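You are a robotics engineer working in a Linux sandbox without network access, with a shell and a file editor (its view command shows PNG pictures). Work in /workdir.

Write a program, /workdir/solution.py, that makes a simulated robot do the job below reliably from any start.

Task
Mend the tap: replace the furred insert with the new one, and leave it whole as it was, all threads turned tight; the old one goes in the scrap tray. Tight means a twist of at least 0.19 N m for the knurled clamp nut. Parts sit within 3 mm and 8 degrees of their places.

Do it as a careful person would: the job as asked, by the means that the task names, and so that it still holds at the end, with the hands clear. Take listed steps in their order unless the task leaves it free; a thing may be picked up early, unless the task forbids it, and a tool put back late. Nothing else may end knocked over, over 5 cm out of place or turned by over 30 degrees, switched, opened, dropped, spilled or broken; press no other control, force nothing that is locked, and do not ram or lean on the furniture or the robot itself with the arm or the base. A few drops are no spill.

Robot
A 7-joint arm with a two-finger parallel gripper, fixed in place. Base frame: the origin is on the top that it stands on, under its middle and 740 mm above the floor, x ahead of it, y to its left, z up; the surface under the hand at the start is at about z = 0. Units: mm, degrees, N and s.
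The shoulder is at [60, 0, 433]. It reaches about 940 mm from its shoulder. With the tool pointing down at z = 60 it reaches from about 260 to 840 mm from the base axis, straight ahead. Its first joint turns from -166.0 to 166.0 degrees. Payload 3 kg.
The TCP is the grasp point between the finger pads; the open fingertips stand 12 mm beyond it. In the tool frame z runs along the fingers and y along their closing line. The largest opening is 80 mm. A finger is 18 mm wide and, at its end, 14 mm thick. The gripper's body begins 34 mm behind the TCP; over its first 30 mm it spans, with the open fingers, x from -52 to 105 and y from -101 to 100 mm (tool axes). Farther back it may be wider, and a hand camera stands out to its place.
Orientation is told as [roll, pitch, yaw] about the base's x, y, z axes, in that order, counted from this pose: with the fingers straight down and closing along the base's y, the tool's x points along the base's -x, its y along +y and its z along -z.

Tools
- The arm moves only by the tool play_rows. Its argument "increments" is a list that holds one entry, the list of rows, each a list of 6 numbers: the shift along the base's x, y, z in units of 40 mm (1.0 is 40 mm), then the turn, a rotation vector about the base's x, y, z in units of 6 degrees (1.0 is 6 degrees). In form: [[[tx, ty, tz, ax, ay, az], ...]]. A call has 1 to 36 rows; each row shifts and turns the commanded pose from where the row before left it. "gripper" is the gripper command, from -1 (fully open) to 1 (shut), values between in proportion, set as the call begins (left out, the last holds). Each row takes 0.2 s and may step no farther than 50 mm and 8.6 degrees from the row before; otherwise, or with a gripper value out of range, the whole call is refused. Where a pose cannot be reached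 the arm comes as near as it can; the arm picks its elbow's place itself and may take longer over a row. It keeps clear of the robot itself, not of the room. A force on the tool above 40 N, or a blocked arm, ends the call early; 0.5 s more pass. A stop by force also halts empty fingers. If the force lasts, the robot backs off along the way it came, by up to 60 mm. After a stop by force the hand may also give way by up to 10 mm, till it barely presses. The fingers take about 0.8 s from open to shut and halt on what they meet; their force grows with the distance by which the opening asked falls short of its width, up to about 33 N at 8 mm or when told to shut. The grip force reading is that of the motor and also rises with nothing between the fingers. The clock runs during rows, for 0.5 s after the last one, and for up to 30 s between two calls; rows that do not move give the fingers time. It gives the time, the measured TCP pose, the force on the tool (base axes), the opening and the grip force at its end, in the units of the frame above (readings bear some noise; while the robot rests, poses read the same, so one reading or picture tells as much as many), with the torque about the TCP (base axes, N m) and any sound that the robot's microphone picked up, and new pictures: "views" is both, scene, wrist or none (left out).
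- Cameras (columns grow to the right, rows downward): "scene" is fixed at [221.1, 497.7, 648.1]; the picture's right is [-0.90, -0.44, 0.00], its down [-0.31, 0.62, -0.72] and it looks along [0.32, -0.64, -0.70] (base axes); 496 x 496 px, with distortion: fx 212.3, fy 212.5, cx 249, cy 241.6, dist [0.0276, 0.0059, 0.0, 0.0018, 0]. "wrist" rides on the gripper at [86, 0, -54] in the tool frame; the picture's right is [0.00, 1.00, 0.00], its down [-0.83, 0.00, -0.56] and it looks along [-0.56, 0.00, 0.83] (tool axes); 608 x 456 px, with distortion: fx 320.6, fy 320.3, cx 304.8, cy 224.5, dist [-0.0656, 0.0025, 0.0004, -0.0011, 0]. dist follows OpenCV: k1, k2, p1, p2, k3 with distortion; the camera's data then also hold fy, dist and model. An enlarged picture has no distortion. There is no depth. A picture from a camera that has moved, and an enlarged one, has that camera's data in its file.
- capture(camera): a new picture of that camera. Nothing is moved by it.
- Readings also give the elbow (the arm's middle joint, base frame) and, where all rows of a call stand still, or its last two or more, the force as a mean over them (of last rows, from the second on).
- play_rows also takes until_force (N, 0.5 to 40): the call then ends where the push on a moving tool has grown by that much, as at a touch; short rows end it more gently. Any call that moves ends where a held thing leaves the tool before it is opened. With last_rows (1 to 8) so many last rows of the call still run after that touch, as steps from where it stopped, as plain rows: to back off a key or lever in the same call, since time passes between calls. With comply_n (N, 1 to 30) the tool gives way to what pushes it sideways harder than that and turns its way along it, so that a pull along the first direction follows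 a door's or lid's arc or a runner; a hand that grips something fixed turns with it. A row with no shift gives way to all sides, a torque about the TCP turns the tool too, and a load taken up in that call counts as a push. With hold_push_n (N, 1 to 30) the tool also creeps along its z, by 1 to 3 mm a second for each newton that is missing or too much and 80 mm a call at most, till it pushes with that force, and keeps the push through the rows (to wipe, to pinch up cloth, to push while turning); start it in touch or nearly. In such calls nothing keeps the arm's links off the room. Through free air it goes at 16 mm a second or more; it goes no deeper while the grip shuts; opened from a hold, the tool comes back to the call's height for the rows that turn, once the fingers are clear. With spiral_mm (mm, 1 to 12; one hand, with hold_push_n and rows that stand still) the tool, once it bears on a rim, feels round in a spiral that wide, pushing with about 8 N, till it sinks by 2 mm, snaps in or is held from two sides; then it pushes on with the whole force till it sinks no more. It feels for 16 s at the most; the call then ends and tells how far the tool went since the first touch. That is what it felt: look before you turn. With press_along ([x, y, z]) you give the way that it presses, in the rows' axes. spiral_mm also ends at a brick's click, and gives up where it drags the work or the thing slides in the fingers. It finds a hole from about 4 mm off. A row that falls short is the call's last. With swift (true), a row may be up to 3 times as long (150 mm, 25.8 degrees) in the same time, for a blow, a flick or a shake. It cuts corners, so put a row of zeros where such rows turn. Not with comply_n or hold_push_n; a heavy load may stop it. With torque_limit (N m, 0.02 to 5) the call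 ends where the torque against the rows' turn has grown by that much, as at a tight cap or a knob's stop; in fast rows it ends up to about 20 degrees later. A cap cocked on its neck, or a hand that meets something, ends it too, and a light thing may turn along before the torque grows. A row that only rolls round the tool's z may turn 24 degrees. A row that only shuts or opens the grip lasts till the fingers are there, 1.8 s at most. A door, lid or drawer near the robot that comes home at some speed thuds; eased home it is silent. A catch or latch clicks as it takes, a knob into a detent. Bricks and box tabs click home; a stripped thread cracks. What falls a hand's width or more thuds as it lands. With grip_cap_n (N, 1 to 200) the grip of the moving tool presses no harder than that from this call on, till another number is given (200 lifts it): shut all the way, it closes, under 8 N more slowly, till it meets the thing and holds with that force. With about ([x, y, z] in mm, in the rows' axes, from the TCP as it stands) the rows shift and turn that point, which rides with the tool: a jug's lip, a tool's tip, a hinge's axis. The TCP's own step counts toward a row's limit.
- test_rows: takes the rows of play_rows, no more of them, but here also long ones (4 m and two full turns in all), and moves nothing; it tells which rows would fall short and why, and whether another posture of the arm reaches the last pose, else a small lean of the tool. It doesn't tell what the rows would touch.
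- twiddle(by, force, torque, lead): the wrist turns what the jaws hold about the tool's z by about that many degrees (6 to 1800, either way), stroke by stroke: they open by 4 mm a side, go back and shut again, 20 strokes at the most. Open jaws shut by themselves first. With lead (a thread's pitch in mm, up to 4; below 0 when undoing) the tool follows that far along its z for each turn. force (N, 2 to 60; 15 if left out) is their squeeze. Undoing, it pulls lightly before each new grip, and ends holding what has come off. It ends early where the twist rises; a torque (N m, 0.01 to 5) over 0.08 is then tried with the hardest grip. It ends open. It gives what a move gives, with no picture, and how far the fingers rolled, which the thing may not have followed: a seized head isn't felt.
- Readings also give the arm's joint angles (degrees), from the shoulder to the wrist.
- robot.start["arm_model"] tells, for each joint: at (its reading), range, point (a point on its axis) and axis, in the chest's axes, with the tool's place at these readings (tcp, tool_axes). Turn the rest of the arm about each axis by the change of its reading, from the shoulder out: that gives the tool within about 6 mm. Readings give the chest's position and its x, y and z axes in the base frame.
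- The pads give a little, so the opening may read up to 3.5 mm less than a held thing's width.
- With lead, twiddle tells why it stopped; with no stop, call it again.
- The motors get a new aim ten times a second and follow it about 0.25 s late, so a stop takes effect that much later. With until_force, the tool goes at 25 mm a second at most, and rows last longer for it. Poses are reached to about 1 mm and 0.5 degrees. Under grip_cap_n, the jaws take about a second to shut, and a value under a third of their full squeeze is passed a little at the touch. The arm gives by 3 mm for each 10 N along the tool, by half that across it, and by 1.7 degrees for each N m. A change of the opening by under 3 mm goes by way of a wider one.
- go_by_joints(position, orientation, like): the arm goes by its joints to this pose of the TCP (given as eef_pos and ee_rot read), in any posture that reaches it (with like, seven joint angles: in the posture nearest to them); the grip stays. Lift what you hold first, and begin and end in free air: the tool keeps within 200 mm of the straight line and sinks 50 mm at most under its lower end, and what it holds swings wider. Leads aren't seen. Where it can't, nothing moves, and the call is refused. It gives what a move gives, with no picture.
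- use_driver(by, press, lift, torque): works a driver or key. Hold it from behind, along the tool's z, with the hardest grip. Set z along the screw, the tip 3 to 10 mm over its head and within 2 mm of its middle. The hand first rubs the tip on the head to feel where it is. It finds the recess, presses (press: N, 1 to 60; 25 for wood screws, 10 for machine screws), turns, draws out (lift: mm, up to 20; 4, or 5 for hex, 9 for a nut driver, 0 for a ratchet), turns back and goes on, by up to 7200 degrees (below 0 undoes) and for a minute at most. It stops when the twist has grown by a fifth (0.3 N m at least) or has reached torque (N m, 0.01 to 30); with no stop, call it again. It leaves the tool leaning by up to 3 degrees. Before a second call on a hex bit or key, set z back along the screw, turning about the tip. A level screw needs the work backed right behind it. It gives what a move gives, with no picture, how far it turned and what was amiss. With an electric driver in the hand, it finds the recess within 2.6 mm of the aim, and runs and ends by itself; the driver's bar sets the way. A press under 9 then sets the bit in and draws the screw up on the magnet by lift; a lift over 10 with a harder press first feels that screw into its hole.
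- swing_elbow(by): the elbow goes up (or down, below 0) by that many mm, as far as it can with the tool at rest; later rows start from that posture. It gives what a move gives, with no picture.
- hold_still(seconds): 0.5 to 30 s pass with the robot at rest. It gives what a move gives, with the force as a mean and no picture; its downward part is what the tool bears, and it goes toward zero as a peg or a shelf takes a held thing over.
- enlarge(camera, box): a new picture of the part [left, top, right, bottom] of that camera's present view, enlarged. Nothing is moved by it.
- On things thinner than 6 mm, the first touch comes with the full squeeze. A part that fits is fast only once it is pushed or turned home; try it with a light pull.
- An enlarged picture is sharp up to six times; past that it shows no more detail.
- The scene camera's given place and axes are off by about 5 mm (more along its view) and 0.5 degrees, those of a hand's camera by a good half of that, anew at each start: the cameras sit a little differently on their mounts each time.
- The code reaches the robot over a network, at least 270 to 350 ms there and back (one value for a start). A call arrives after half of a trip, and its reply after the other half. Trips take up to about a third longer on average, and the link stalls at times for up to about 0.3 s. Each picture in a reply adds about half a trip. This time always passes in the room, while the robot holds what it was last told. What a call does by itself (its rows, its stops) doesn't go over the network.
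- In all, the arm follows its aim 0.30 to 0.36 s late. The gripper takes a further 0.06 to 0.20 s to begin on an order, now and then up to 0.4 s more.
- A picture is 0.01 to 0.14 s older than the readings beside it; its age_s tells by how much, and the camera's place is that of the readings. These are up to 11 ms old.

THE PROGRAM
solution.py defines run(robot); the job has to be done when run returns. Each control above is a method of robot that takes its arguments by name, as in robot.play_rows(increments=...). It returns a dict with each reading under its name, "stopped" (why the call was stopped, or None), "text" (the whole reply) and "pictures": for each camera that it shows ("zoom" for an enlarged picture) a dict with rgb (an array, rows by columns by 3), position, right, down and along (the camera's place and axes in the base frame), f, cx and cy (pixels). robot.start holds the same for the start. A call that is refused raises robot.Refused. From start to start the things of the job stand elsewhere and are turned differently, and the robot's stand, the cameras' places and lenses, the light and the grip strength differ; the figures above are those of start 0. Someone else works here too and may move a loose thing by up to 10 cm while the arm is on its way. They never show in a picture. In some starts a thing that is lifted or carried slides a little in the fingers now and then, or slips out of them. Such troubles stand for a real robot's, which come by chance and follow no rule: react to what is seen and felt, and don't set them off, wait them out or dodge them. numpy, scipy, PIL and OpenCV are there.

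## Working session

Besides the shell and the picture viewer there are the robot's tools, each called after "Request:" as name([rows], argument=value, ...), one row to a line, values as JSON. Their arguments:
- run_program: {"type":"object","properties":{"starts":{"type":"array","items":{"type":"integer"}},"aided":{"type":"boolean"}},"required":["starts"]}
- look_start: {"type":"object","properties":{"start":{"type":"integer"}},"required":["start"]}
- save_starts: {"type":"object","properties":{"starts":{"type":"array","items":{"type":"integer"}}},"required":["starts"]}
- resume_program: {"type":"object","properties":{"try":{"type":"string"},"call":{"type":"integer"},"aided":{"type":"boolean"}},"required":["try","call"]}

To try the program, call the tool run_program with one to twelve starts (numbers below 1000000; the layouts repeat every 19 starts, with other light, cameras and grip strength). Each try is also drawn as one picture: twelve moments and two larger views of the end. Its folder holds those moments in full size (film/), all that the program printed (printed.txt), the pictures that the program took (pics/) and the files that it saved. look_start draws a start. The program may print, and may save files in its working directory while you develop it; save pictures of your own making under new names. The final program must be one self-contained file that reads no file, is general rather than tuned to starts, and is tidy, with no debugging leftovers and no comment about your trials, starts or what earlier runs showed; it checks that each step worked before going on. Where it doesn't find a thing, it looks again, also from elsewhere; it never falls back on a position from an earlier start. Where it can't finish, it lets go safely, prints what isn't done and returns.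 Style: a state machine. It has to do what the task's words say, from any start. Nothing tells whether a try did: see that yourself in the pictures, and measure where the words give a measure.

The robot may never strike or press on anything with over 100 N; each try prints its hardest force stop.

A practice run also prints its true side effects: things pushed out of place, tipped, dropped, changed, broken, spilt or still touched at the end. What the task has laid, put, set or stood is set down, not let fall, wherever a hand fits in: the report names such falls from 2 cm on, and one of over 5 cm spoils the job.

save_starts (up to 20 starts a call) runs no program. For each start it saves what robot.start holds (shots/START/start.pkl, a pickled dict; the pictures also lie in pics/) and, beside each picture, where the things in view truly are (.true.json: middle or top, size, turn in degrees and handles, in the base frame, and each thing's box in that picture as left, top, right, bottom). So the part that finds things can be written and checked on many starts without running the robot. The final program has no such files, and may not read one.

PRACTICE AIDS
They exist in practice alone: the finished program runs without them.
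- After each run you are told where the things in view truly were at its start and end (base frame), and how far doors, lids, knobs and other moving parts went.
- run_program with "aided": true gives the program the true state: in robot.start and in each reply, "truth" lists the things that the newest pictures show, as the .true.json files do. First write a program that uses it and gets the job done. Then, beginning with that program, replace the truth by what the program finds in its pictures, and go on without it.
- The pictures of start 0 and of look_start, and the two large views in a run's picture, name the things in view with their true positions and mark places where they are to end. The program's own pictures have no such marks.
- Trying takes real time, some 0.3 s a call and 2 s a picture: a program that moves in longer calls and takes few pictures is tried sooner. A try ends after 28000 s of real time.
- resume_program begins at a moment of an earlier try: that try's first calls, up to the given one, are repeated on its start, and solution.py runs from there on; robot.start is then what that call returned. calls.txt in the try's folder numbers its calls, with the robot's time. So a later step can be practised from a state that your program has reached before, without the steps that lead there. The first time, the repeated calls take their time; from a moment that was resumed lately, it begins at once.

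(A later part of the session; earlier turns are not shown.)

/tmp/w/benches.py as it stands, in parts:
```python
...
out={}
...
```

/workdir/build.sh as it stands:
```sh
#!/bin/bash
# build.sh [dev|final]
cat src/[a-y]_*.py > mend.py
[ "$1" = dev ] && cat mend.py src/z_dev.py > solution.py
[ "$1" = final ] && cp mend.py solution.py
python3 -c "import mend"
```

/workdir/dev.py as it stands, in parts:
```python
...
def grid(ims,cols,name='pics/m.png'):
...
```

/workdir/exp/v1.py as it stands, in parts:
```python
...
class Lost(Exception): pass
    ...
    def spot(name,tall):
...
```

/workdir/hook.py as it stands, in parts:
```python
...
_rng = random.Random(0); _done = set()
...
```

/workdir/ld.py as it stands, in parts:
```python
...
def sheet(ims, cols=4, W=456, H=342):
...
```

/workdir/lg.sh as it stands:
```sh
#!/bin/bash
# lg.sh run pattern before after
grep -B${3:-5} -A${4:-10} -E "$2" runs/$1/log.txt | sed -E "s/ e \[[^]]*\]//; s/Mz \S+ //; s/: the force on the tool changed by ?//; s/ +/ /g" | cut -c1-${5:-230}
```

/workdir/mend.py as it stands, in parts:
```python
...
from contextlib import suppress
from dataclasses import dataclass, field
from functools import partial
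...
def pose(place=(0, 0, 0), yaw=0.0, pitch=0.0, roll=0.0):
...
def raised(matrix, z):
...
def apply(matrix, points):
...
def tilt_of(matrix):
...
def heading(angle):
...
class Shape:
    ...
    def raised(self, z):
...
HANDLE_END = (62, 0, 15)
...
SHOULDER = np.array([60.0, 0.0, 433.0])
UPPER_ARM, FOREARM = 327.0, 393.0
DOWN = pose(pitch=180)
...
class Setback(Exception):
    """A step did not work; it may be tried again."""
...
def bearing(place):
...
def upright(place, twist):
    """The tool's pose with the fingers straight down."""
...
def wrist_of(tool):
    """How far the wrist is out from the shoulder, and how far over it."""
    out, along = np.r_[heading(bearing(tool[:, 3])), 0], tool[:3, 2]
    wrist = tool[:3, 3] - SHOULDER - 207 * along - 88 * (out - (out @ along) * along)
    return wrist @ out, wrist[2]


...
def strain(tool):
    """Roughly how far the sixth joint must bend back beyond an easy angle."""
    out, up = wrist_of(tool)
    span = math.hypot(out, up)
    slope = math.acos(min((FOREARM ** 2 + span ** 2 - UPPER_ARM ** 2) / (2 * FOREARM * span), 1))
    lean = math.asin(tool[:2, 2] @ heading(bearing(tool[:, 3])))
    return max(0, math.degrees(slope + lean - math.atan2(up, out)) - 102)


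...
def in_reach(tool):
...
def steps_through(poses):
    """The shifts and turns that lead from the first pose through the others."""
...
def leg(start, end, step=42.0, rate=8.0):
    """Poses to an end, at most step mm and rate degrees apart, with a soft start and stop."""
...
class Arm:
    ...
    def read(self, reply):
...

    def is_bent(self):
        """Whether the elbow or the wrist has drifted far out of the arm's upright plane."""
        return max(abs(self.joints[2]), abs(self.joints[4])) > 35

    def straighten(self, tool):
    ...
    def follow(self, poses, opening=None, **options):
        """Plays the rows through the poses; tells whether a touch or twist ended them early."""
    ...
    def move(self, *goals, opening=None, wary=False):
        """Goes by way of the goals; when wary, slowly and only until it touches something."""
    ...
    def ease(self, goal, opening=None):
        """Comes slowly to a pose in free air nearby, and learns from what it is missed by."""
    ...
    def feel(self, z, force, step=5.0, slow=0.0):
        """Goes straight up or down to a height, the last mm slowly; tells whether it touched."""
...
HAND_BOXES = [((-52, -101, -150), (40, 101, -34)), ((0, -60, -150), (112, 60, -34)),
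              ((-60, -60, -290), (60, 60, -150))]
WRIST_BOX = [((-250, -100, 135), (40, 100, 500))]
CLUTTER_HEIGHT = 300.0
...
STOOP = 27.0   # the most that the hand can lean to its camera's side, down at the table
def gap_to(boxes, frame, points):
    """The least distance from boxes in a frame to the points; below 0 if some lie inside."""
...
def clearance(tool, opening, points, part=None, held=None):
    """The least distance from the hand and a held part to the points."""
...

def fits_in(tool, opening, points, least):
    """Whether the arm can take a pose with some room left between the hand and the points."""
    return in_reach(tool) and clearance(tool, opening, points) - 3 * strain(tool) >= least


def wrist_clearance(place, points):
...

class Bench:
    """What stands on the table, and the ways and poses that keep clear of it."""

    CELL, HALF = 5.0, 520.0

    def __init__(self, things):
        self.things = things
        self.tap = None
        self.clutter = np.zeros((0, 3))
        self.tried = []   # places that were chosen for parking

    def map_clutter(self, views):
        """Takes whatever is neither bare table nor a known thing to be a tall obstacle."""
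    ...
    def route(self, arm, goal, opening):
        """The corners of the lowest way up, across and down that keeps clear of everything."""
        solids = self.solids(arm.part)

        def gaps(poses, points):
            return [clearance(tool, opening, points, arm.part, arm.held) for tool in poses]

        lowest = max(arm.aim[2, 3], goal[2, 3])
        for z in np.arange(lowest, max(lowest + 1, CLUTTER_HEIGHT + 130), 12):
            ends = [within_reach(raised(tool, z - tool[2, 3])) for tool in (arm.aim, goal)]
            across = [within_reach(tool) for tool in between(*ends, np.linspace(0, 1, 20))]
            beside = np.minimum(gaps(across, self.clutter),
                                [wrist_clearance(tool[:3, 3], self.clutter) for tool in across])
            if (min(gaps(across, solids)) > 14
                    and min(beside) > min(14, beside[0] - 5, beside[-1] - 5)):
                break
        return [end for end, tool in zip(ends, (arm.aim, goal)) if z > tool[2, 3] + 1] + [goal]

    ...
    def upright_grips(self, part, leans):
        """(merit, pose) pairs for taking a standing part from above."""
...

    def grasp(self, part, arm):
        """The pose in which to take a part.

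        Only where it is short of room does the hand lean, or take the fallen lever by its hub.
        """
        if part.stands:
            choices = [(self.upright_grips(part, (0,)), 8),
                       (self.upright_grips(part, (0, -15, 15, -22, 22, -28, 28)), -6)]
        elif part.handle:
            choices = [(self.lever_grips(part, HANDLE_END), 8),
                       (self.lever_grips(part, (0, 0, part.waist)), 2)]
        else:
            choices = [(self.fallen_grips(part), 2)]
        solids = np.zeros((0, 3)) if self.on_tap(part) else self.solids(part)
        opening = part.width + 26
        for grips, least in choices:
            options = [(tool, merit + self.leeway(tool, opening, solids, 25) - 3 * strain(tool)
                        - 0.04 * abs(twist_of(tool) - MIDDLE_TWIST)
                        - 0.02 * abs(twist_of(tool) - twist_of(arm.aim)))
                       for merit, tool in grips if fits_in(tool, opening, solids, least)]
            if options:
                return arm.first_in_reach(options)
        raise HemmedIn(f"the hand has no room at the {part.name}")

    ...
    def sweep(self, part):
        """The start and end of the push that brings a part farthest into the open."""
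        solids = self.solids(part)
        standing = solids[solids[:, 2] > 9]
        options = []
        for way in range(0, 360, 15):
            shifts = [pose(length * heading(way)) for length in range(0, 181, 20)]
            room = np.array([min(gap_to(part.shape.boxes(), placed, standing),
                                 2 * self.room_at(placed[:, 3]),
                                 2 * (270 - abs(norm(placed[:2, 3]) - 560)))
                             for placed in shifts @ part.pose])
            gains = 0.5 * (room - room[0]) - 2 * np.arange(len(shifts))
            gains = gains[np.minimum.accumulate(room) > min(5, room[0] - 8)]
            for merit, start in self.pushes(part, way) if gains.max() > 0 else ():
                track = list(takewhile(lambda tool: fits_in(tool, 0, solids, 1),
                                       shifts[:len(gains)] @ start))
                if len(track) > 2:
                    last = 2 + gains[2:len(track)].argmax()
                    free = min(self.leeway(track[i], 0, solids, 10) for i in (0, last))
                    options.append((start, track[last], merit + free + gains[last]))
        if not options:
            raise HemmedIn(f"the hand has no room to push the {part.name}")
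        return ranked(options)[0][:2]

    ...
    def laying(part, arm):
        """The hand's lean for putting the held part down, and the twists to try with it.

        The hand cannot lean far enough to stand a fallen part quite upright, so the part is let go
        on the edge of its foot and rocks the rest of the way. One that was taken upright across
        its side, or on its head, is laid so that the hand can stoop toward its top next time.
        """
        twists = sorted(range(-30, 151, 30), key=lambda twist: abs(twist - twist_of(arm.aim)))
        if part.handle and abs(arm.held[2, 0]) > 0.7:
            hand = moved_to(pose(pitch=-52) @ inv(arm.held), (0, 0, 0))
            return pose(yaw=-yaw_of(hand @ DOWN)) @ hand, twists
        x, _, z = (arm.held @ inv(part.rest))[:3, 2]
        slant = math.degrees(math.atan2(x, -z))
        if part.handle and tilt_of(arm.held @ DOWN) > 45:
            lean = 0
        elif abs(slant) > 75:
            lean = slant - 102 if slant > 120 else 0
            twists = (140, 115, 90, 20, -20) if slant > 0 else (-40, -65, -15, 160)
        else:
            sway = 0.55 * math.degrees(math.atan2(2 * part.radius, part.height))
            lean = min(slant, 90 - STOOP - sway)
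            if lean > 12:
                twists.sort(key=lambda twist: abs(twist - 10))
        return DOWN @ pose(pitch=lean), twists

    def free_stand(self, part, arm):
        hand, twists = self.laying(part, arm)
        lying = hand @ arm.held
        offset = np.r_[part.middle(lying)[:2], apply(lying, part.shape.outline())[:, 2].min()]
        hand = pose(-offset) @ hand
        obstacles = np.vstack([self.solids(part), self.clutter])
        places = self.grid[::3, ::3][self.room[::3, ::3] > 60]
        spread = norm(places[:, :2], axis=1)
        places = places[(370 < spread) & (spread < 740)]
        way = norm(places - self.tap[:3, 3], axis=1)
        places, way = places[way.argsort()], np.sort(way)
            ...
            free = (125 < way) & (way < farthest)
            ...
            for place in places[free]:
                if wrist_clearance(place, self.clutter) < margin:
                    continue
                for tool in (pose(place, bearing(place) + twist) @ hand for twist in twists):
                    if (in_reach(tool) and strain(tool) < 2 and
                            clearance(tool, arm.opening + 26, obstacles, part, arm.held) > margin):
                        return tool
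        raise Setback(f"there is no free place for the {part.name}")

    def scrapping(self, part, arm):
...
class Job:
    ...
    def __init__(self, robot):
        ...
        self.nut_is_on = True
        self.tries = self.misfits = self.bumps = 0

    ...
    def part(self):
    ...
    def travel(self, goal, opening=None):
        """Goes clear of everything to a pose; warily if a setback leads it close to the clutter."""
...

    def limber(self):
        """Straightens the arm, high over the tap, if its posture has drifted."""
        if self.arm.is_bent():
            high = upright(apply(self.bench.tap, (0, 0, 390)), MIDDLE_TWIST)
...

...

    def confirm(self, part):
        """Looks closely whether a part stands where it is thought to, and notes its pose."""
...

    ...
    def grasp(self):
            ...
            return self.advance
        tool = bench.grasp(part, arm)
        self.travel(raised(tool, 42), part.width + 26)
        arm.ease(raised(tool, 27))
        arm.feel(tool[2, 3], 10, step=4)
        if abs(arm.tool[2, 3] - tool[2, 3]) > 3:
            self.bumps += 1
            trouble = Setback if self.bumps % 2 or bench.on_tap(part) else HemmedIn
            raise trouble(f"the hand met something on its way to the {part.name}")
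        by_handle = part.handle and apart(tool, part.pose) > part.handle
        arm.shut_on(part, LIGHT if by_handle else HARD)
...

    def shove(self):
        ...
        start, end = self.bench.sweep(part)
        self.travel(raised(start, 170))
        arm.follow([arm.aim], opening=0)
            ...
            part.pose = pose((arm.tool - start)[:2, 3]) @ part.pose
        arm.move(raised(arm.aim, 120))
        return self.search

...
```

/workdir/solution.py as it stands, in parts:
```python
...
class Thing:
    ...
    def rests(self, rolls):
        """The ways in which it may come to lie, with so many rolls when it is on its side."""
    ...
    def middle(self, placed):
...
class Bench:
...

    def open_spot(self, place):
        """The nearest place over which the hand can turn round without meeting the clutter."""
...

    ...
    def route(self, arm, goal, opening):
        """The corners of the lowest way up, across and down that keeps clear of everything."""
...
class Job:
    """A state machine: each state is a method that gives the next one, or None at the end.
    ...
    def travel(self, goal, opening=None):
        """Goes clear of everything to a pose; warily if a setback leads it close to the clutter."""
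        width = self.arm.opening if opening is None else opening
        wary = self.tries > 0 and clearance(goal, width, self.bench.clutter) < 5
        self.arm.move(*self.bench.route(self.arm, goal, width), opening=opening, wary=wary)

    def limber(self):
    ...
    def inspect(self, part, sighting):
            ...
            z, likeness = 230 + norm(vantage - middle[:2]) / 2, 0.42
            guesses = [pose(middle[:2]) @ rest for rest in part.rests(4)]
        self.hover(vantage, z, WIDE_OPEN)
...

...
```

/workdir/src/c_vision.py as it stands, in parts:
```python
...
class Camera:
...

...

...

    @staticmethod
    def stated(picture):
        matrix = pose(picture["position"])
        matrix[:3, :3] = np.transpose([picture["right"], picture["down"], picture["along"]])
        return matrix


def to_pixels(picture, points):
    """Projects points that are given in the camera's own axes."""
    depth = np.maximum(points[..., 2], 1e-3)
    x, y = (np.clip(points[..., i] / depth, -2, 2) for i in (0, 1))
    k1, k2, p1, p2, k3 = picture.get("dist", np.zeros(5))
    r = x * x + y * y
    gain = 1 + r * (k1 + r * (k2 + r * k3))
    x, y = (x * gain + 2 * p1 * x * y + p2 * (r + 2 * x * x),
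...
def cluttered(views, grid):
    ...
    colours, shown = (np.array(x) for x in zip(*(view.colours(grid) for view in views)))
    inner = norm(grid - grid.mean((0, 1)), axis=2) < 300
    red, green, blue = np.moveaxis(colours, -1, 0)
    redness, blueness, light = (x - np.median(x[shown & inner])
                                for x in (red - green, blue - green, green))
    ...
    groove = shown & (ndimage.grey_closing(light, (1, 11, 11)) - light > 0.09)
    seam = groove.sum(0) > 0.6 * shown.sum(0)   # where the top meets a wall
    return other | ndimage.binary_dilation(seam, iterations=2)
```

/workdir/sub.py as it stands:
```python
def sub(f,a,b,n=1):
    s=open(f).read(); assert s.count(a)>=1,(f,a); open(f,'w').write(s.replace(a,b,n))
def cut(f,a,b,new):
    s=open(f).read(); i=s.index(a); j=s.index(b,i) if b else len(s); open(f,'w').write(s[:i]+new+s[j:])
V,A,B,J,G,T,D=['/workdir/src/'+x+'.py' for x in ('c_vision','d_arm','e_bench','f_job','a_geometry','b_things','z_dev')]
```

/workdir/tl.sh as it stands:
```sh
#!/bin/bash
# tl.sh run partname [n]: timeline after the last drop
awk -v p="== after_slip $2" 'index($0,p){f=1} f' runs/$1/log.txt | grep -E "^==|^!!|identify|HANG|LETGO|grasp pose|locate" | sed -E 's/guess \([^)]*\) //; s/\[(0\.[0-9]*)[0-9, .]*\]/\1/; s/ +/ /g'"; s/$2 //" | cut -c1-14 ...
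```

View /workdir/pics/m.png

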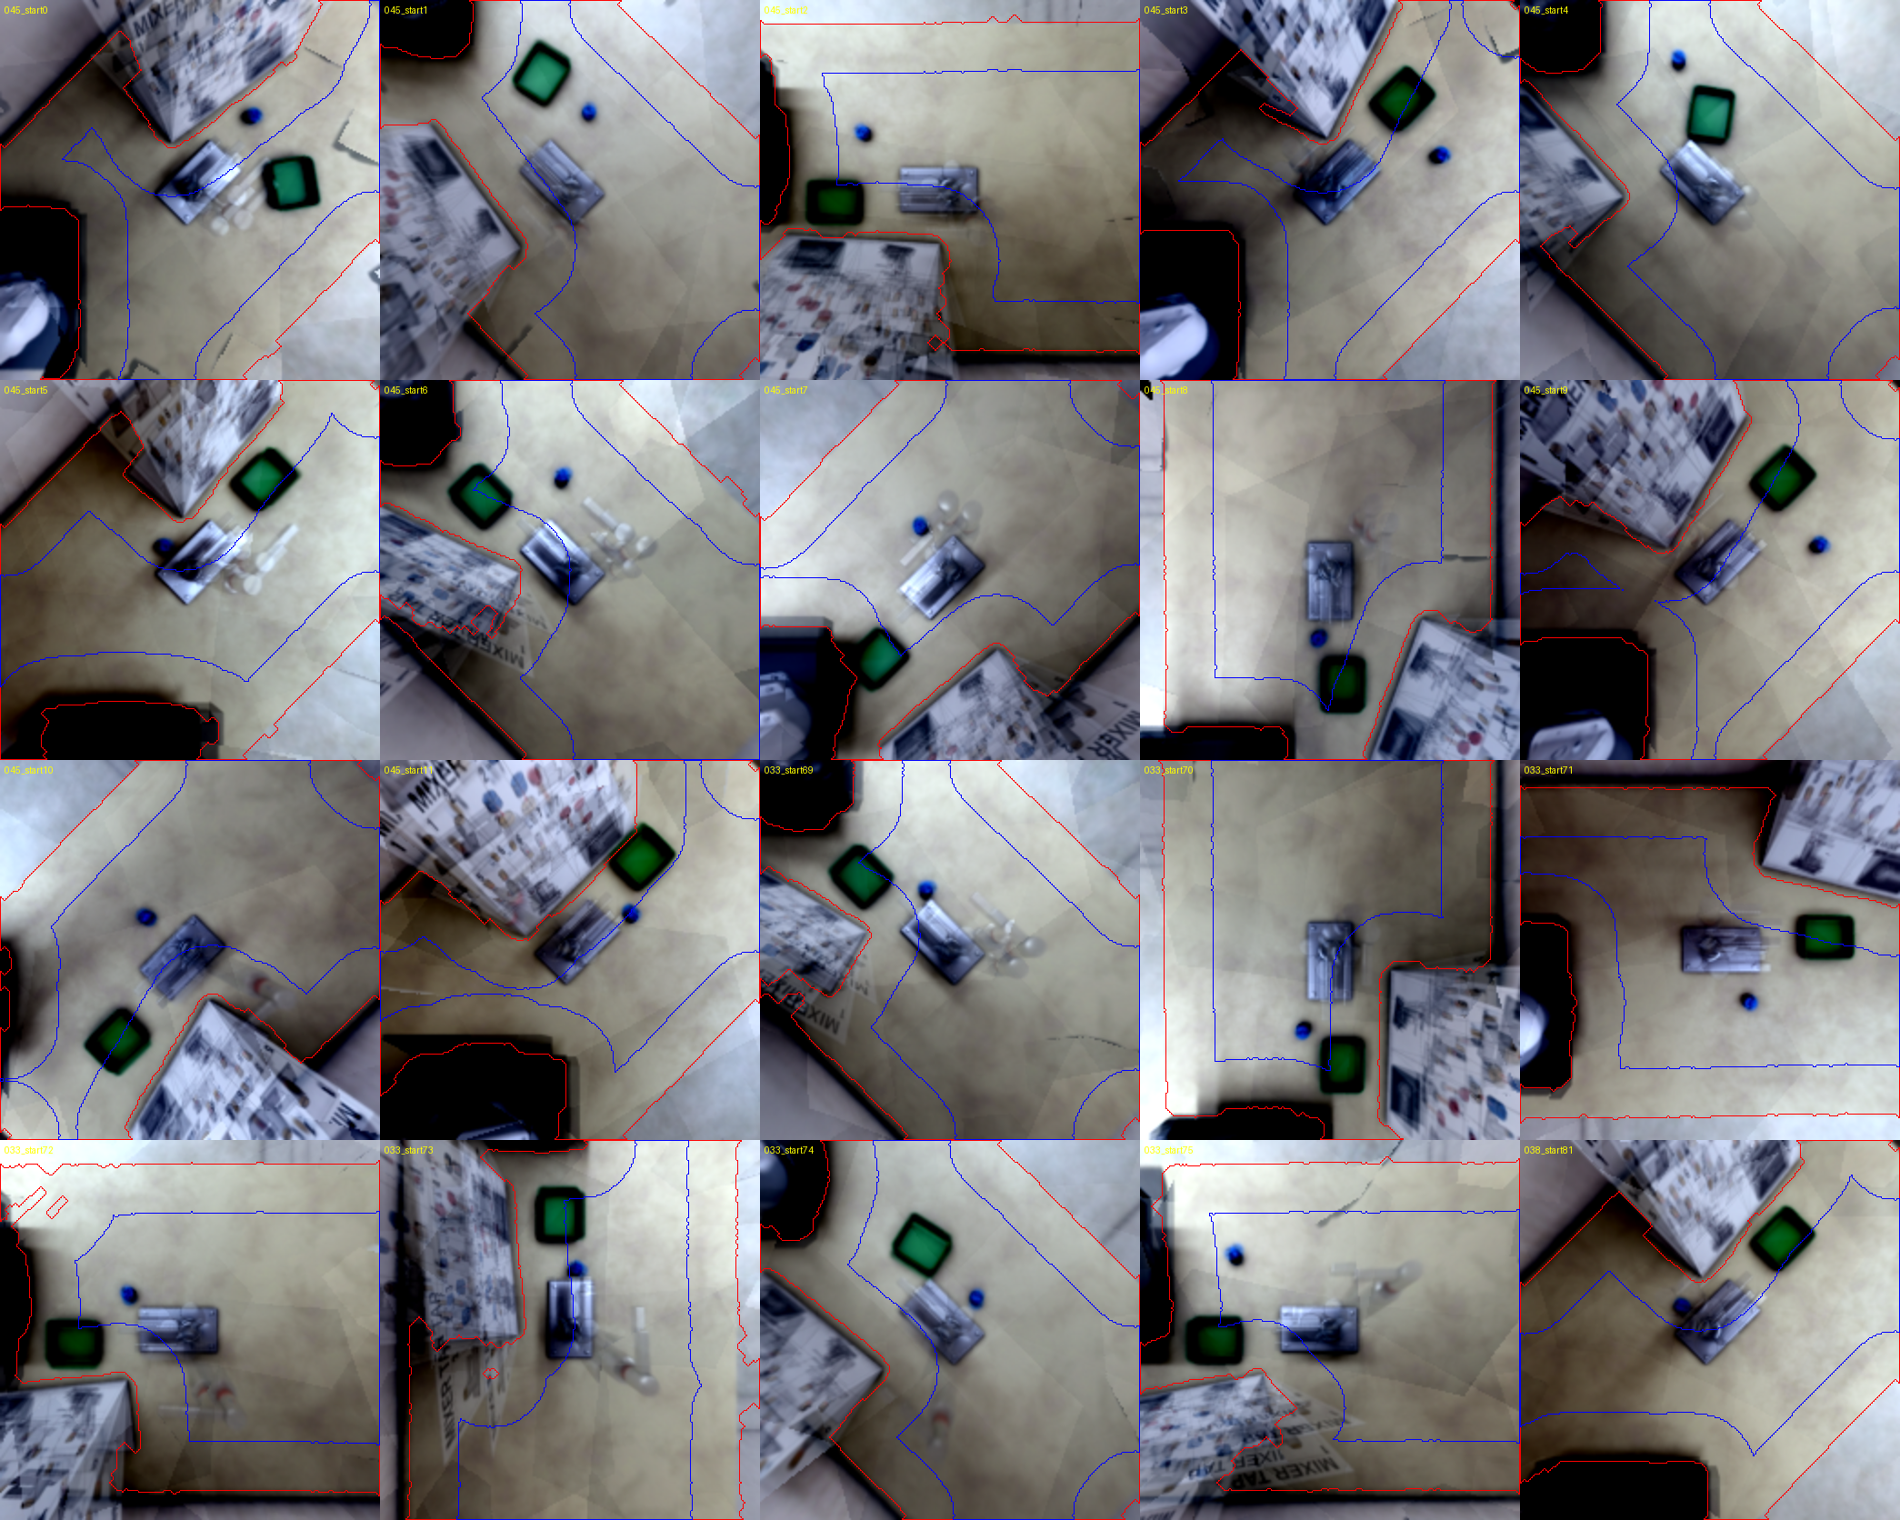

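```bash
cd /workdir; python3 - <<'E'
from sub import *
sub(V,'''    return other | ndimage''','''    seam &= ~ndimage.binary_dilation(ndimage.binary_erosion(other, iterations=4), iterations=10)
    return other | ndimage''')
sub(B,'''              ((-60, -60, -290), (60, 60, -150))]''','''              ((-60, -60, -290), (60, 60, -150)), ((-90, -35, -170), (0, 35, -120))]''')
sub(A,'''    lean = math.asin(tool[:2, 2] @ heading(bearing(tool[:, 3])))
    return max(0, math.degrees(slope + lean - math.atan2(up, out)) - 102)''','''    lean, heel = (math.asin(tool[:2, 2] @ heading(bearing(tool[:, 3]) + turn)) for turn in (0, 90))
    return max(0, math.degrees(slope + lean + abs(heel) / 2 - math.atan2(up, out)) - 102)''')
cut(B,'''    @staticmethod
    def fallen_grips(part):''','''    @staticmethod
    def lever_grips''','''    @staticmethod
    def fallen_grips(part, lean):
        """(merit, pose) pairs for taking a fallen part: stooping toward its top, or upright."""
        x, y, z = part.pose[:3, 2]
        if z < -0.7:
            waist, turns = part.crown - part.waist - 5, range(0, 360, 15)
        else:
            top = math.degrees(math.atan2(y, x))
            waist, turns = part.waist, [top + 180] + [top] * (lean == 0)
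        for turn in turns:
            tool = pose(apply(part.pose, (0, 0, waist)), turn) @ DOWN @ pose(pitch=-lean)
            yield 0, tool @ pose((0, 0, -7))

''')
cut(B,'''    def grasp(self, part, arm):''','''            options = [(tool, merit + self.leeway''','''    def grips(self, part):
        """The sets of grips on a part, the best first, each with the room that it needs.

        The second set is for where the hand is short of room.
        """
        if part.stands:
            return [(self.upright_grips(part, (0,)), 8),
                    (self.upright_grips(part, (0, -15, 15, -22, 22, -28, 28)), -3)]
        if part.handle:
            return [(self.lever_grips(part, HANDLE_END), 8),
                    (self.lever_grips(part, (0, 0, part.waist)), 2)]
        return [(self.fallen_grips(part, STOOP), 5), (self.fallen_grips(part, 0), 2)]

    def is_untried(self, tool):
        """Whether a pose differs from those that the hand has failed to get to."""
        changes = (steps_through([tool, other])[0] for other in self.barred)
        return all(norm(change[:3]) > 20 or norm(change[3:]) > 35 for change in changes)

    def grasp(self, part, arm):
        """The pose in which to take a part."""
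        on_tap = self.on_tap(part)
        solids, opening = np.zeros((0, 3)) if on_tap else self.solids(part), part.width + 26
        for grips, least in self.grips(part):
''')
sub(B,'''                       for merit, tool in grips if fits_in(tool, opening, solids, least)]''','''                       for merit, tool in grips
                       if fits_in(tool, opening, solids, least) and (on_tap or self.is_untried(tool))]''')
sub(B,"                if len(track) > 2:","                if len(track) > 2 and self.is_untried(start):")
sub(B,'''        self.tried = []   # places that were chosen for parking
''','''        self.tried = []    # places that were chosen for parking
        self.barred = []   # poses that the hand could not get to
''')
sub(B,"lean = slant - 102 if slant > 120 else 0\n            twists = (140, 115, 90, 20, -20) if slant > 0 else (-40, -65, -15, 160)","lean = slant - 102 if 120 < slant < 165 else 0\n            twists = (140, 115, 90, 20, -20) if slant > 0 else (-40, -65, -15, 160)")
sub(B,'''                    if (in_reach(tool) and strain(tool) < 2 and
                            clearance(tool, arm.opening + 26, obstacles, part, arm.held) > margin):
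                        return tool
''','''                    if (in_reach(tool) and strain(tool) < 2
                            and clearance(tool, arm.opening + 26, obstacles, part, arm.held) > margin
                            and self.is_handy(replace(part, pose=tool @ arm.held), obstacles)):
                        return tool
''')
sub(B,'''    def free_stand(self, part, arm):''','''    def is_handy(self, part, obstacles):
        """Whether a part that is let go will stand, or lie open to the grip that rights it."""
        return tilt_of(part.pose) < 60 or any(
            fits_in(tool, part.width + 26, obstacles, 20) and strain(tool) == 0
            for _, tool in self.grips(part)[0][0])

    def free_stand(self, part, arm):''')
sub(G,"from dataclasses import dataclass, field","from dataclasses import dataclass, field, replace")
cut(J,'''        tool = bench.grasp(part, arm)
''','''        by_handle =''','''        tool = bench.grasp(part, arm)
        bench.barred.append(tool)
        self.travel(raised(tool, 42), part.width + 26)
        arm.ease(raised(tool, 27))
        arm.feel(tool[2, 3], 10, step=4)
        if abs(arm.tool[2, 3] - tool[2, 3]) > 3:
            raise Setback(f"the hand met something on its way to the {part.name}")
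        bench.barred.clear()
''')
cut(J,'''        self.travel(raised(start, 170))''','''        arm.move(raised(arm.aim, 120))''','''        self.bench.barred.append(start)
        self.travel(raised(start, 170))
        arm.follow([arm.aim], opening=0)
        if not arm.follow(leg(arm.aim, start, 5), until_force=6):
            arm.follow(leg(arm.aim, end, 4), until_force=8)
            part.pose = pose((arm.tool - start)[:2, 3]) @ part.pose
''')
s=open(J).read().replace(" = self.bumps = 0"," = 0"); open(J,'w').write(s)
E
./build.sh dev; python3 - < /tmp/w/benches.py;  ./lg.sh 045_start0 "met something" 1 0 330 | head -3;  ./lg.sh 045_start0 "== shove" 0 6 250 | head -16;  ./lg.sh 045_start6 "== shove" 0 6 250 | head -6
```

```text
12 033_start69 room at tap 239 tray 119 new 208 open share 0.60 off new 2 tray 18
13 033_start70 room at tap 184 tray 111 new 215 open share 0.55 off new 2 tray 24
14 033_start71 room at tap 277 tray 152 new 320 open share 0.51 off new 3 tray 1
15 033_start72 room at tap 227 tray 122 new 240 open share 0.55 off new 1 tray 14
16 033_start73 room at tap 145 tray 116 new 174 open share 0.54 off new 0 tray 18
17 033_start74 room at tap 221 tray 304 new 329 open share 0.63 off new 2 tray 1
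18 033_start75 room at tap 216 tray 110 new 190 open share 0.54 off new 1 tray 29
0 033_start76 room at tap 142 tray 277 new 71 open share 0.45 off new 63 tray 0
1 033_start77 room at tap 183 tray 222 new 273 open share 0.59 off new 3 tray 2
2 033_start78 room at tap 79 tray 105 new 207 open share 0.52 off new 1 tray 29
3 033_start79 room at tap 132 tray 143 new 301 open share 0.47 off new 2 tray 2
4 037_start4 room at tap 245 tray 315 new 222 open share 0.62 off new 1 tray 1
5 037_start5 room at tap 147 tray 110 new 79 open share 0.49 off new 55 tray 27
6 037_start6 room at tap 141 tray 145 new 284 open share 0.61 off new 3 tray 2
7 037_start7 room at tap 257 tray 81 new 322 open share 0.58 off new 2 tray 53
8 037_start8 room at tap 292 tray 150 new 253 open share 0.58 off new 2 tray 2
11 038_start106 room at tap 113 tray 85 new 170 open share 0.42 off new 2 tray 55
9 038_start85 room at tap 132 tray 174 new 293 open share 0.47 off new 3 tray 3
10 038_start86 room at tap 152 tray 166 new 295 open share 0.59 off new 2 tray 2
[0, 1, 2, 3, 4, 5, 6, 7, 8, 9, 10, 11, 12, 13, 14, 15, 16, 17, 18]
260 n8 {'until_f': 10} t 524.2 p [371.7, 370.6, 73.3] r [0.5, -26.8, -0.4] F [0.0, -0.4, -0.3] w 73.9 f 0.0 j 98 51 -46 136 -51 -12 120 STOP stopped in row 2
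!! Setback the hand met something on its way to the clamp nut
--
== shove clamp nut tries 3
287 n24 {'until_f': 8} t 597.0 p [423.4, 384.8, 206.6] r [-0.1, 34.9, 76.1] F [0.0, -0.4, -1.3] w 73.6 f 0.1 j 66 34 -16 105 -6 74 -23 
288 n1 {'gripper': 1.0} t 598.7 p [423.3, 385.0, 206.6] r [-0.1, 34.9, 76.1] F [0.2, -0.8, 0.3] w 0.0 f 24.2 j 66 34 -16 105 -6 74 -23 
289 n35 {'until_f': 6} t 606.7 p [421.8, 385.0, 34.7] r [-0.1, 35.0, 76.1] F [0.2, 0.0, -0.6] w 0.0 f 24.3 j 64 56 -14 97 -2 60 -22 
290 n36 {'until_f': 8} t 609.0 p [402.9, 390.6, 35.6] r [-0.1, 34.9, 76.2] F [-0.4, 0.4, -0.1] w 0.0 f 24.0 j 65 54 -13 99 -2 60 -20 STOP stopped in row 7
291 n4 t 610.7 p [402.9, 390.4, 154.6] r [-0.2, 34.8, 76.1] F [-0.4, -0.1, -0.3] w 0.0 f 24.5 j 66 39 -14 106 -5 68 -20 
== search clamp nut tries 3
--
== shove clamp nut tries 4
312 n21 {'until_f': 8} t 662.4 p [411.3, 380.9, 207.2] r [-0.1, 35.2, 77.1] F [0.2, -0.2, -0.1] w 79.9 f 0.1 j 24 36 31 106 -30 80 -6 
313 n1 {'gripper': 1.0} t 664.4 p [411.3, 381.0, 207.2] r [-0.1, 35.2, 77.1] F [0.5, 0.0, -0.4] w 0.0 f 17.8 j 24 36 31 106 -30 80 -6 
314 n35 {'until_f': 6} t 672.3 p [411.2, 383.1, 36.1] r [-0.1, 35.2, 77.1] F [-0.7, -0.8, -0.1] w 0.0 f 17.8 j 30 57 23 97 -38 68 -1 
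315 n36 {'until_f': 8} t 676.6 p [353.6, 398.4, 36.0] r [0.0, 35.1, 76.6] F [0.3, 0.5, -0.1] w 0.0 f 17.6 j 33 56 25 102 -36 67 5 STOP stopped in row 17: the force on the tool changed b 
316 n4 t 678.3 p [353.3, 395.9, 157.2] r [-0.2, 34.9, 76.6] F [-0.4, -0.7, -0.1] w 0.0 f 17.8 j 29 39 30 110 -30 74 1 
== search clamp nut tries 4
== shove heat stop ring tries 3
99 n9 t 179.6 p [500.4, -512.4, 183.2] r [0.0, -0.4, 115.5] F [-0.3, -0.3, -0.5] w 57.8 f 0.1 j -61 42 14 96 -13 44 -157 ['the wrist leant on something, up to 16 N', 'hardest press of base, trunk or arm so far: 44 N', 'stops so far: 2']
100 n1 {'gripper': 1.0} t 181.2 p [500.8, -512.5, 183.4] r [0.1, -0.3, 115.6] F [0.2, -0.3, 0.2] w 0.2 f 28.9 j -61 42 14 96 -13 44 -157 ['hardest press of base, trunk or arm so far: 44 N', 'stops so far: 2']
101 n35 {'until_f': 6} t 189.3 p [504.5, -516.1, 24.0] r [-0.2, 0.6, 115.6] F [-0.7, 0.2, -0.3] w 0.2 f 28.7 j -58 62 10 86 -16 33 -155 STOP stopped in row 35: the arm was blocked (forearm on ['the forearm leant on something, up to 46 N', 'hardest pr
102 n4 t 191.1 p [503.9, -514.5, 143.5] r [-0.2, 0.5, 115.6] F [-0.1, 0.3, -0.5] w 0.2 f 28.9 j -61 47 13 95 -15 40 -156 ['the forearm leant on something, up to 11 N', 'hardest press of base, trunk or arm so far: 45 N', 'stops so far: 3']
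== search heat stop ring tries 3
```

```bash
cd /workdir; python3 - <<'E'
from ld import *
fs=sorted(glob.glob('runs/045_start8/film/*.png'))[1:9]+sorted(glob.glob('runs/045_start7/film/*.png'))[1:5]
print(Image.open(fs[0]).size)
sheet([Image.open(f) for f in fs],4,470,470)
E
```

```text
(640, 400)
```

View /workdir/pics/m.png

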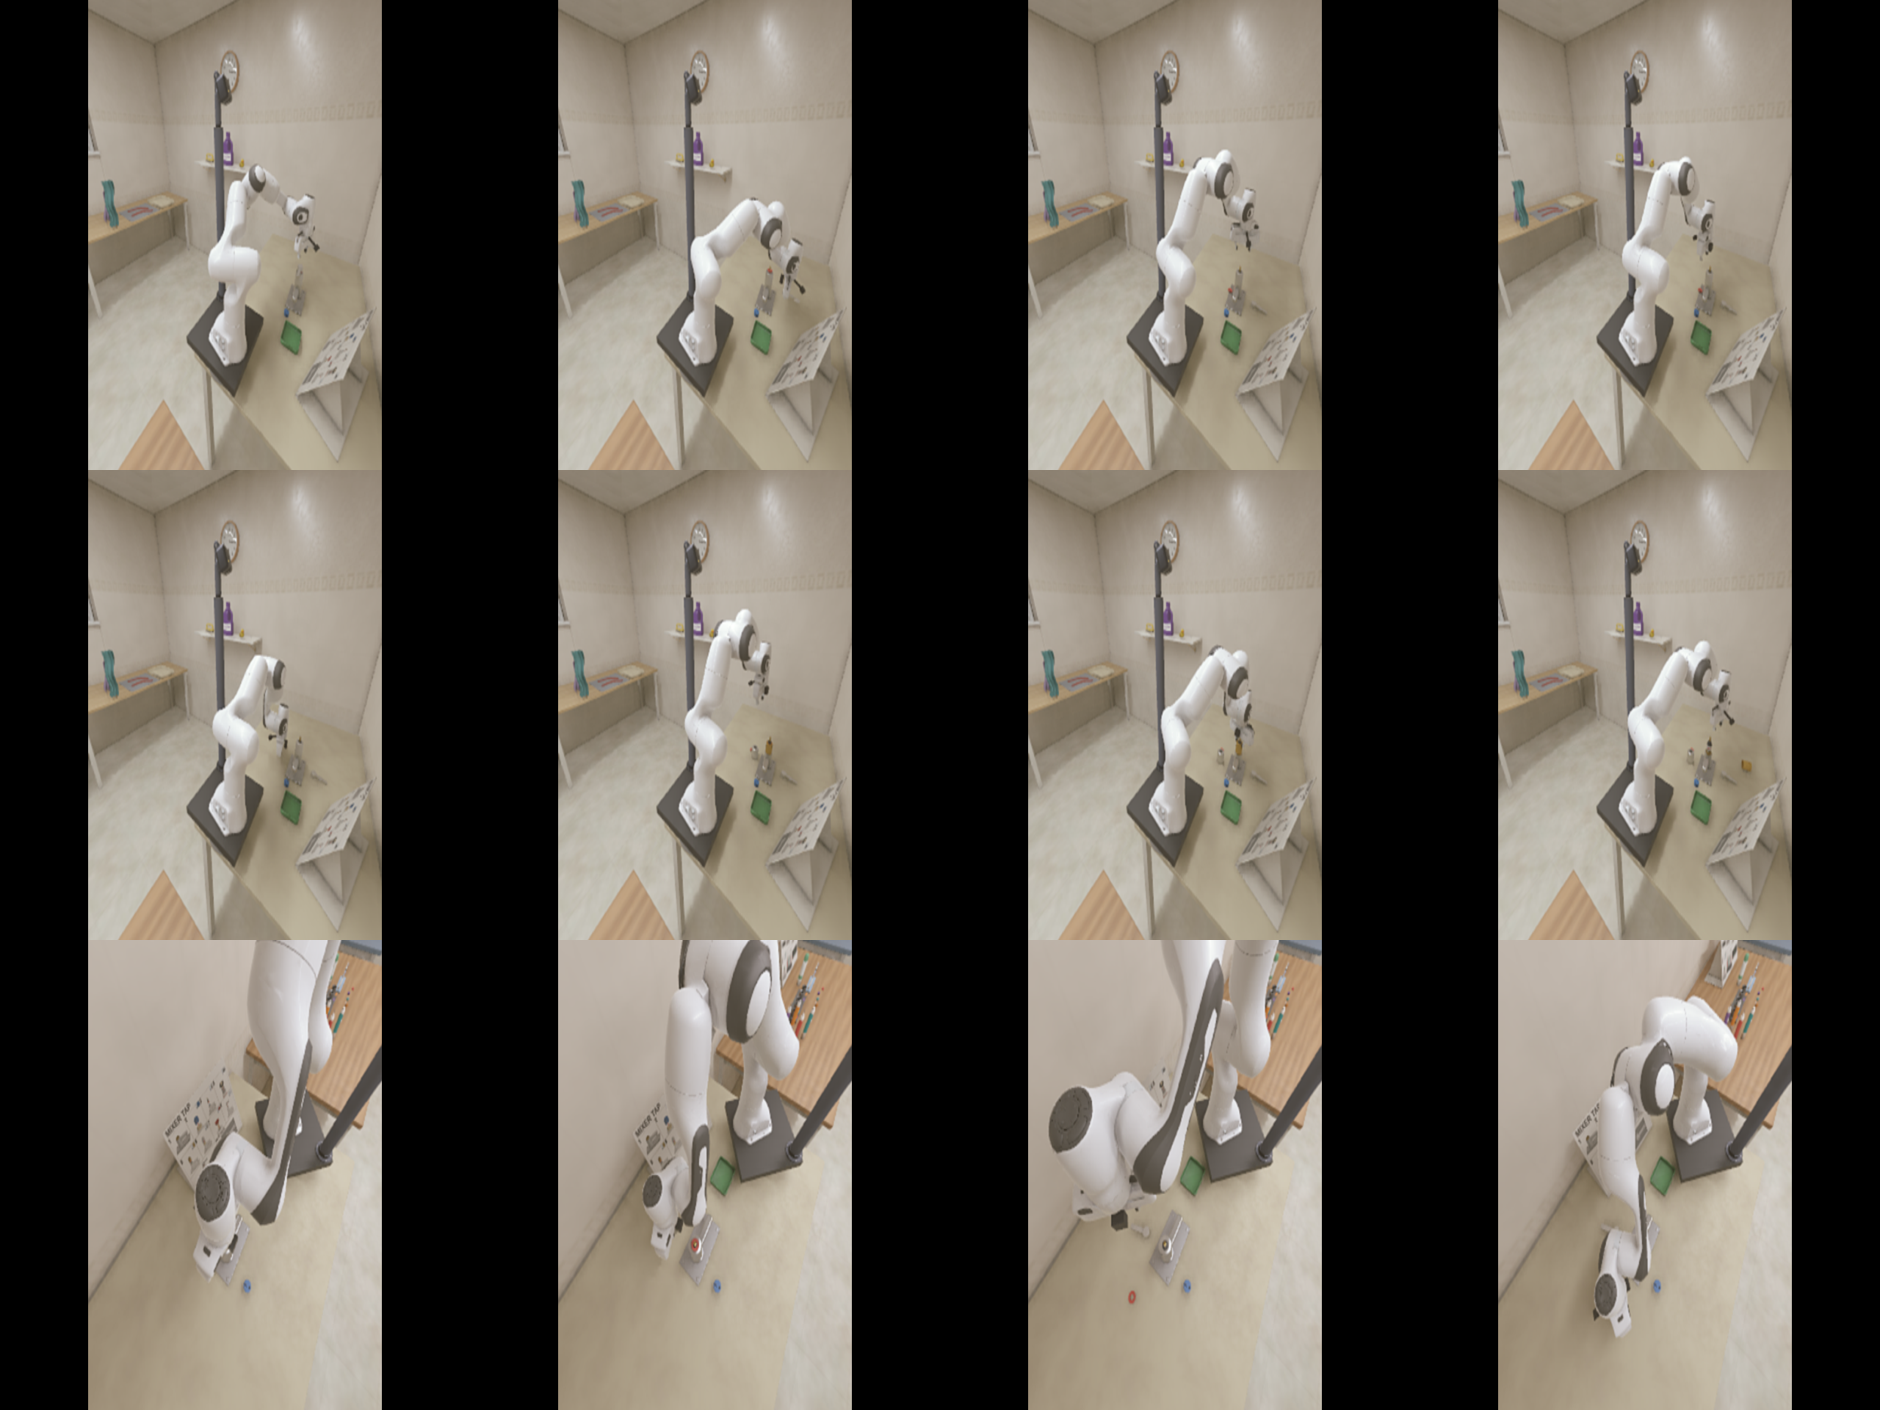

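```bash
cd /workdir; python3 - <<'E'
from sub import *
sub(B,", ((-90, -35, -170), (0, 35, -120))]","]")
sub(V,'''    seam = groove.sum(0) > 0.6 * shown.sum(0)   # where the top meets a wall
    seam &= ~ndimage.binary_dilation(ndimage.binary_erosion(other, iterations=4), iterations=10)
''','''    seam = (groove.sum(0) > 0.6 * shown.sum(0)) & (spread > 380)   # where the top meets a wall
''')
sub(V,"    inner = norm(grid - grid.mean((0, 1)), axis=2) < 300\n","    spread = norm(grid - grid.mean((0, 1)), axis=2)\n")
sub(V,"x[shown & inner]","x[shown & (spread < 300)]")
cut(B,"def fits_in(","class Bench:",'''def wrist_clearance(tool, points):
    place = apply(tool, (0, 0, -HAND_LENGTH))
    return gap_to(WRIST_BOX, pose(place, bearing(place)), points)


def fits_in(tool, opening, points, least):
    """Whether the arm can take a pose with some room left between it and the points."""
    return (in_reach(tool) and clearance(tool, opening, points) - 3 * strain(tool) >= least
            and wrist_clearance(tool, points) > -10)


''')
sub(B,"WRIST_BOX = [((-250, -100, 135), (40, 100, 500))]","WRIST_BOX = [((-250, -100, -72), (40, 100, 300))]")
sub(A,"UPPER_ARM, FOREARM = 327.0, 393.0","UPPER_ARM, FOREARM, HAND_LENGTH = 327.0, 393.0, 207.0")
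sub(A,"- 207 * along","- HAND_LENGTH * along")
sub(B,"wrist_clearance(tool[:3, 3], self.clutter)","wrist_clearance(tool, self.clutter)")
sub(B,"wrist_clearance(place, self.clutter) < margin","wrist_clearance(upright(place, 0), self.clutter) < margin")
sub(B,'''        obstacles = np.vstack([self.solids(part), self.clutter])
''','''        solids = self.solids(part)
        obstacles = np.vstack([solids, self.clutter])
''')
sub(B,"if (in_reach(tool) and strain(tool) < 2\n","if (strain(tool) < 2 and fits_in(tool, 0, solids, 0)\n")
sub(A,'''    def is_bent(self):
        """Whether the elbow or the wrist has drifted far out of the arm's upright plane."""
        return max(abs(self.joints[2]), abs(self.joints[4])) > 35
''','''    def drift(self):
        """How far the elbow or the wrist has turned out of the arm's upright plane."""
        return max(abs(self.joints[2]), abs(self.joints[4]))
''')
sub(J,"def limber(self):","def limber(self, most=35):")
sub(J,"self.arm.is_bent()","self.arm.drift() > most")
sub(J,'''    def confirm(self, part):''','''    def head_for(self, tool, height, opening):
        """Goes to a height over a pose, which counts as barred till the hand has got there."""
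        self.bench.barred.append(tool)
        if tilt_of(tool @ DOWN) > 12:
            self.limber(12)
        self.travel(raised(tool, height), opening)

    def confirm(self, part):''')
sub(J,'''        bench.barred.append(tool)
        self.travel(raised(tool, 42), part.width + 26)
''','''        self.head_for(tool, 42, part.width + 26)
''')
sub(J,'''        self.bench.barred.append(start)
        self.travel(raised(start, 170))
''','''        self.head_for(start, 170, None)
''')
E
./build.sh dev; python3 - < /tmp/w/benches.py | cut -c1-60 | head -11 | tail -4; time OMP_NUM_THREADS=1 python3 feas.py 57 lever ring shroud nut cartridge old | head -6; ./lg.sh 045_start5 "^11[45] " 0 8 200 | grep -v pic | head -12; grep "tap (" runs/045_start5/log.txt | head -1 | cut -c1-60;  ./tl.sh 045_start8 "clamp nut" 12
```

```text
0 033_start76 room at tap 142 tray 277 new 71 open share 0.4
1 033_start77 room at tap 205 tray 222 new 273 open share 0.
2 033_start78 room at tap 155 tray 105 new 207 open share 0.
3 033_start79 room at tap 150 tray 143 new 301 open share 0.
lever {'X': 4, 'sss': 4, 'sG': 18, 'G': 27, 'ssG': 1, 'ssX': 2, 'sX': 1} max t 4.9
ring {'G': 38, 'X': 12, 'sX': 6, 'sG': 1} max t 3.4
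shroud {'G': 52, 'sG': 2, 'X': 2, 'sss': 1} max t 2.5
nut {'G': 48, 'sG': 4, 'X': 1, 'sss': 4} max t 3.4
cartridge {'sG': 16, 'G': 35, 'sX': 2, 'sss': 3, 'X': 1} max t 4.4
old {'sG': 15, 'G': 32, 'X': 3, 'sX': 1, 'ssG': 6} max t 3.8
114 n22 {'gripper': -0.44} t 226.3 p [242.5, 577.0, 82.1] r [0.6, -33.5, 164.8] F [0.6, -0.7, 2.3] w 58.0 f 0.2 j 30 58 37 105 1 36 -110 STOP stopped in row 22: the force on the tool passed it ['stops
!! Setback stopped in row 22: the force on the tool passed its limit at 40 N (the readings are from after the stop); the commanded pose is now the measured one
== back_off heat stop ring tries 3
115 n11 {'until_f': 15} t 229.5 p [242.1, 576.8, 131.2] r [0.7, -33.5, 164.7] F [-0.5, 0.3, -0.3] w 58.0 f 0.0 j 28 52 40 108 2 39 -108 ['stops so far: 1, the hardest at 40 N']
116 n18 t 234.2 p [142.6, 534.9, 388.5] r [0.2, -0.2, 126.0] F [-0.1, -0.7, -1.0] w 58.0 f 0.1 j 28 2 53 123 -2 55 -43 ['stops so far: 1, the hardest at 40 N']
117 go_by_joints [28.3, 2.5, 53.2, 123.3, -2.1, 55.3, -43.2] -> [72.8, 1.6, 8.5, 123.0, -0.5, 55.4, -44.5] t 236.9 
== look heat stop ring tries 3
 grasp pose (241.2 577.8 21.6 y149.2 t26.8) twist 77 room -1
119 n17 {'gripper': -1.0} t 241.8 p [239.9, 578.4, 88.9] r [2.1, -26.7, 149.0] F [-0.6, 0.1, -0.4] w 79.7 f 0.1 j 64 45 6 108 45 33 -121 ['stops so far: 1, the hardest at 40 N']
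 locate heat stop ring guess (240.0 578.0 8.1 y0.0 t5.1) -> None [0.68, 0.08, 0.67] TRUE [240.0, 578.0, 12.0] y48.0 t0
== search heat stop ring tries 3
   tap (142.9 535.7 0.0 y45.1 t0.0) tray (341.3 777.0 0.0 y4
== after_slip tries 1
 identify -> None 0.31 TRUE [547.0, 778.0, 24.0] y106.0 t90
 identify -> None 0.24 TRUE [547.0, 778.0, 24.0] y106.0 t90
 identify -> None 0.2 TRUE [547.0, 778.0, 24.0] y106.0 t90
 identify -> None 0.15 TRUE [547.0, 778.0, 24.0] y106.0 t90
 identify -> None 0.18 TRUE [547.0, 778.0, 24.0] y106.0 t90
 identify -> None 0.2 TRUE [547.0, 778.0, 24.0] y106.0 t90
 identify -> None 0.19 TRUE [547.0, 778.0, 24.0] y106.0 t90
 identify -> None 0.28 TRUE [547.0, 778.0, 24.0] y106.0 t90
 identify -> None 0.24 TRUE [547.0, 778.0, 24.0] y106.0 t90
!! Setback the was not found
 grasp pose (313.7 645.5 256.8 y105.0 t0.3) twist 36 room 64
real	2m1.228s
user	3m59.906s
sys	0m0.121s
```

```bash
cd /workdir; python3 - <<'E'
from sub import *
sub(B,'''    def open_spot(self, place):''','''    def ground_at(self, place):
        """The pose under a place, on the table or on the tap's plate."""
        x, y, _ = apply(inv(self.tap), place)
        return pose((*place[:2], 7.5 * (-73 < x < 134 and abs(y) < 59)))

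    def open_spot(self, place):''')
sub(J,"[pose(middle[:2]) @ rest for rest in part.rests(4)]","[bench.ground_at(middle) @ rest for rest in part.rests(4)]")
sub(J,'''warily if a setback leads it close to the clutter."""
        width = self.arm.opening if opening is None else opening
        wary = self.tries > 0 and clearance(goal, width, self.bench.clutter) < 5
        self.arm.move(*self.bench.route(self.arm, goal, width), opening=opening, wary=wary)
''','''warily if a setback leads into a tight spot."""
        arm, bench = self.arm, self.bench
        width = arm.opening if opening is None else opening
        obstacles = np.vstack([bench.solids(self.part), bench.clutter])
        wary = self.tries > 0 and clearance(goal, width, obstacles) < 12
        arm.move(*bench.route(arm, goal, width), opening=opening, wary=wary)
''')
E
cat > hook3.py <<'E'

_ALL = [('heat stop ring','park'), ('shroud','park'), ('clamp nut','park'), ('cartridge','park'), ('furred insert','scrap'), ('new insert','fit')]
_PLAN = {}
_adv = Job.advance
def _a(self):
    if not _PLAN:
        k = _rng.randrange(3); _PLAN.update({key: _rng.choice(('lie', 'high')) for key in (_ALL[1:3], _ALL[2:4], _ALL[3:])[k]}); print({a[0]: b for a, b in _PLAN.items()})
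    if _done >= set(_PLAN): print('ALL RECOVERED'); return self.finish
    return _adv(self)
Job.advance = _a
MOST_TRIES = 9
E
./build.sh dev; cat hook.py hook3.py >> solution.py; python3 -c "import ast;ast.parse(open('solution.py').read())"
```

```text
(no output)
```

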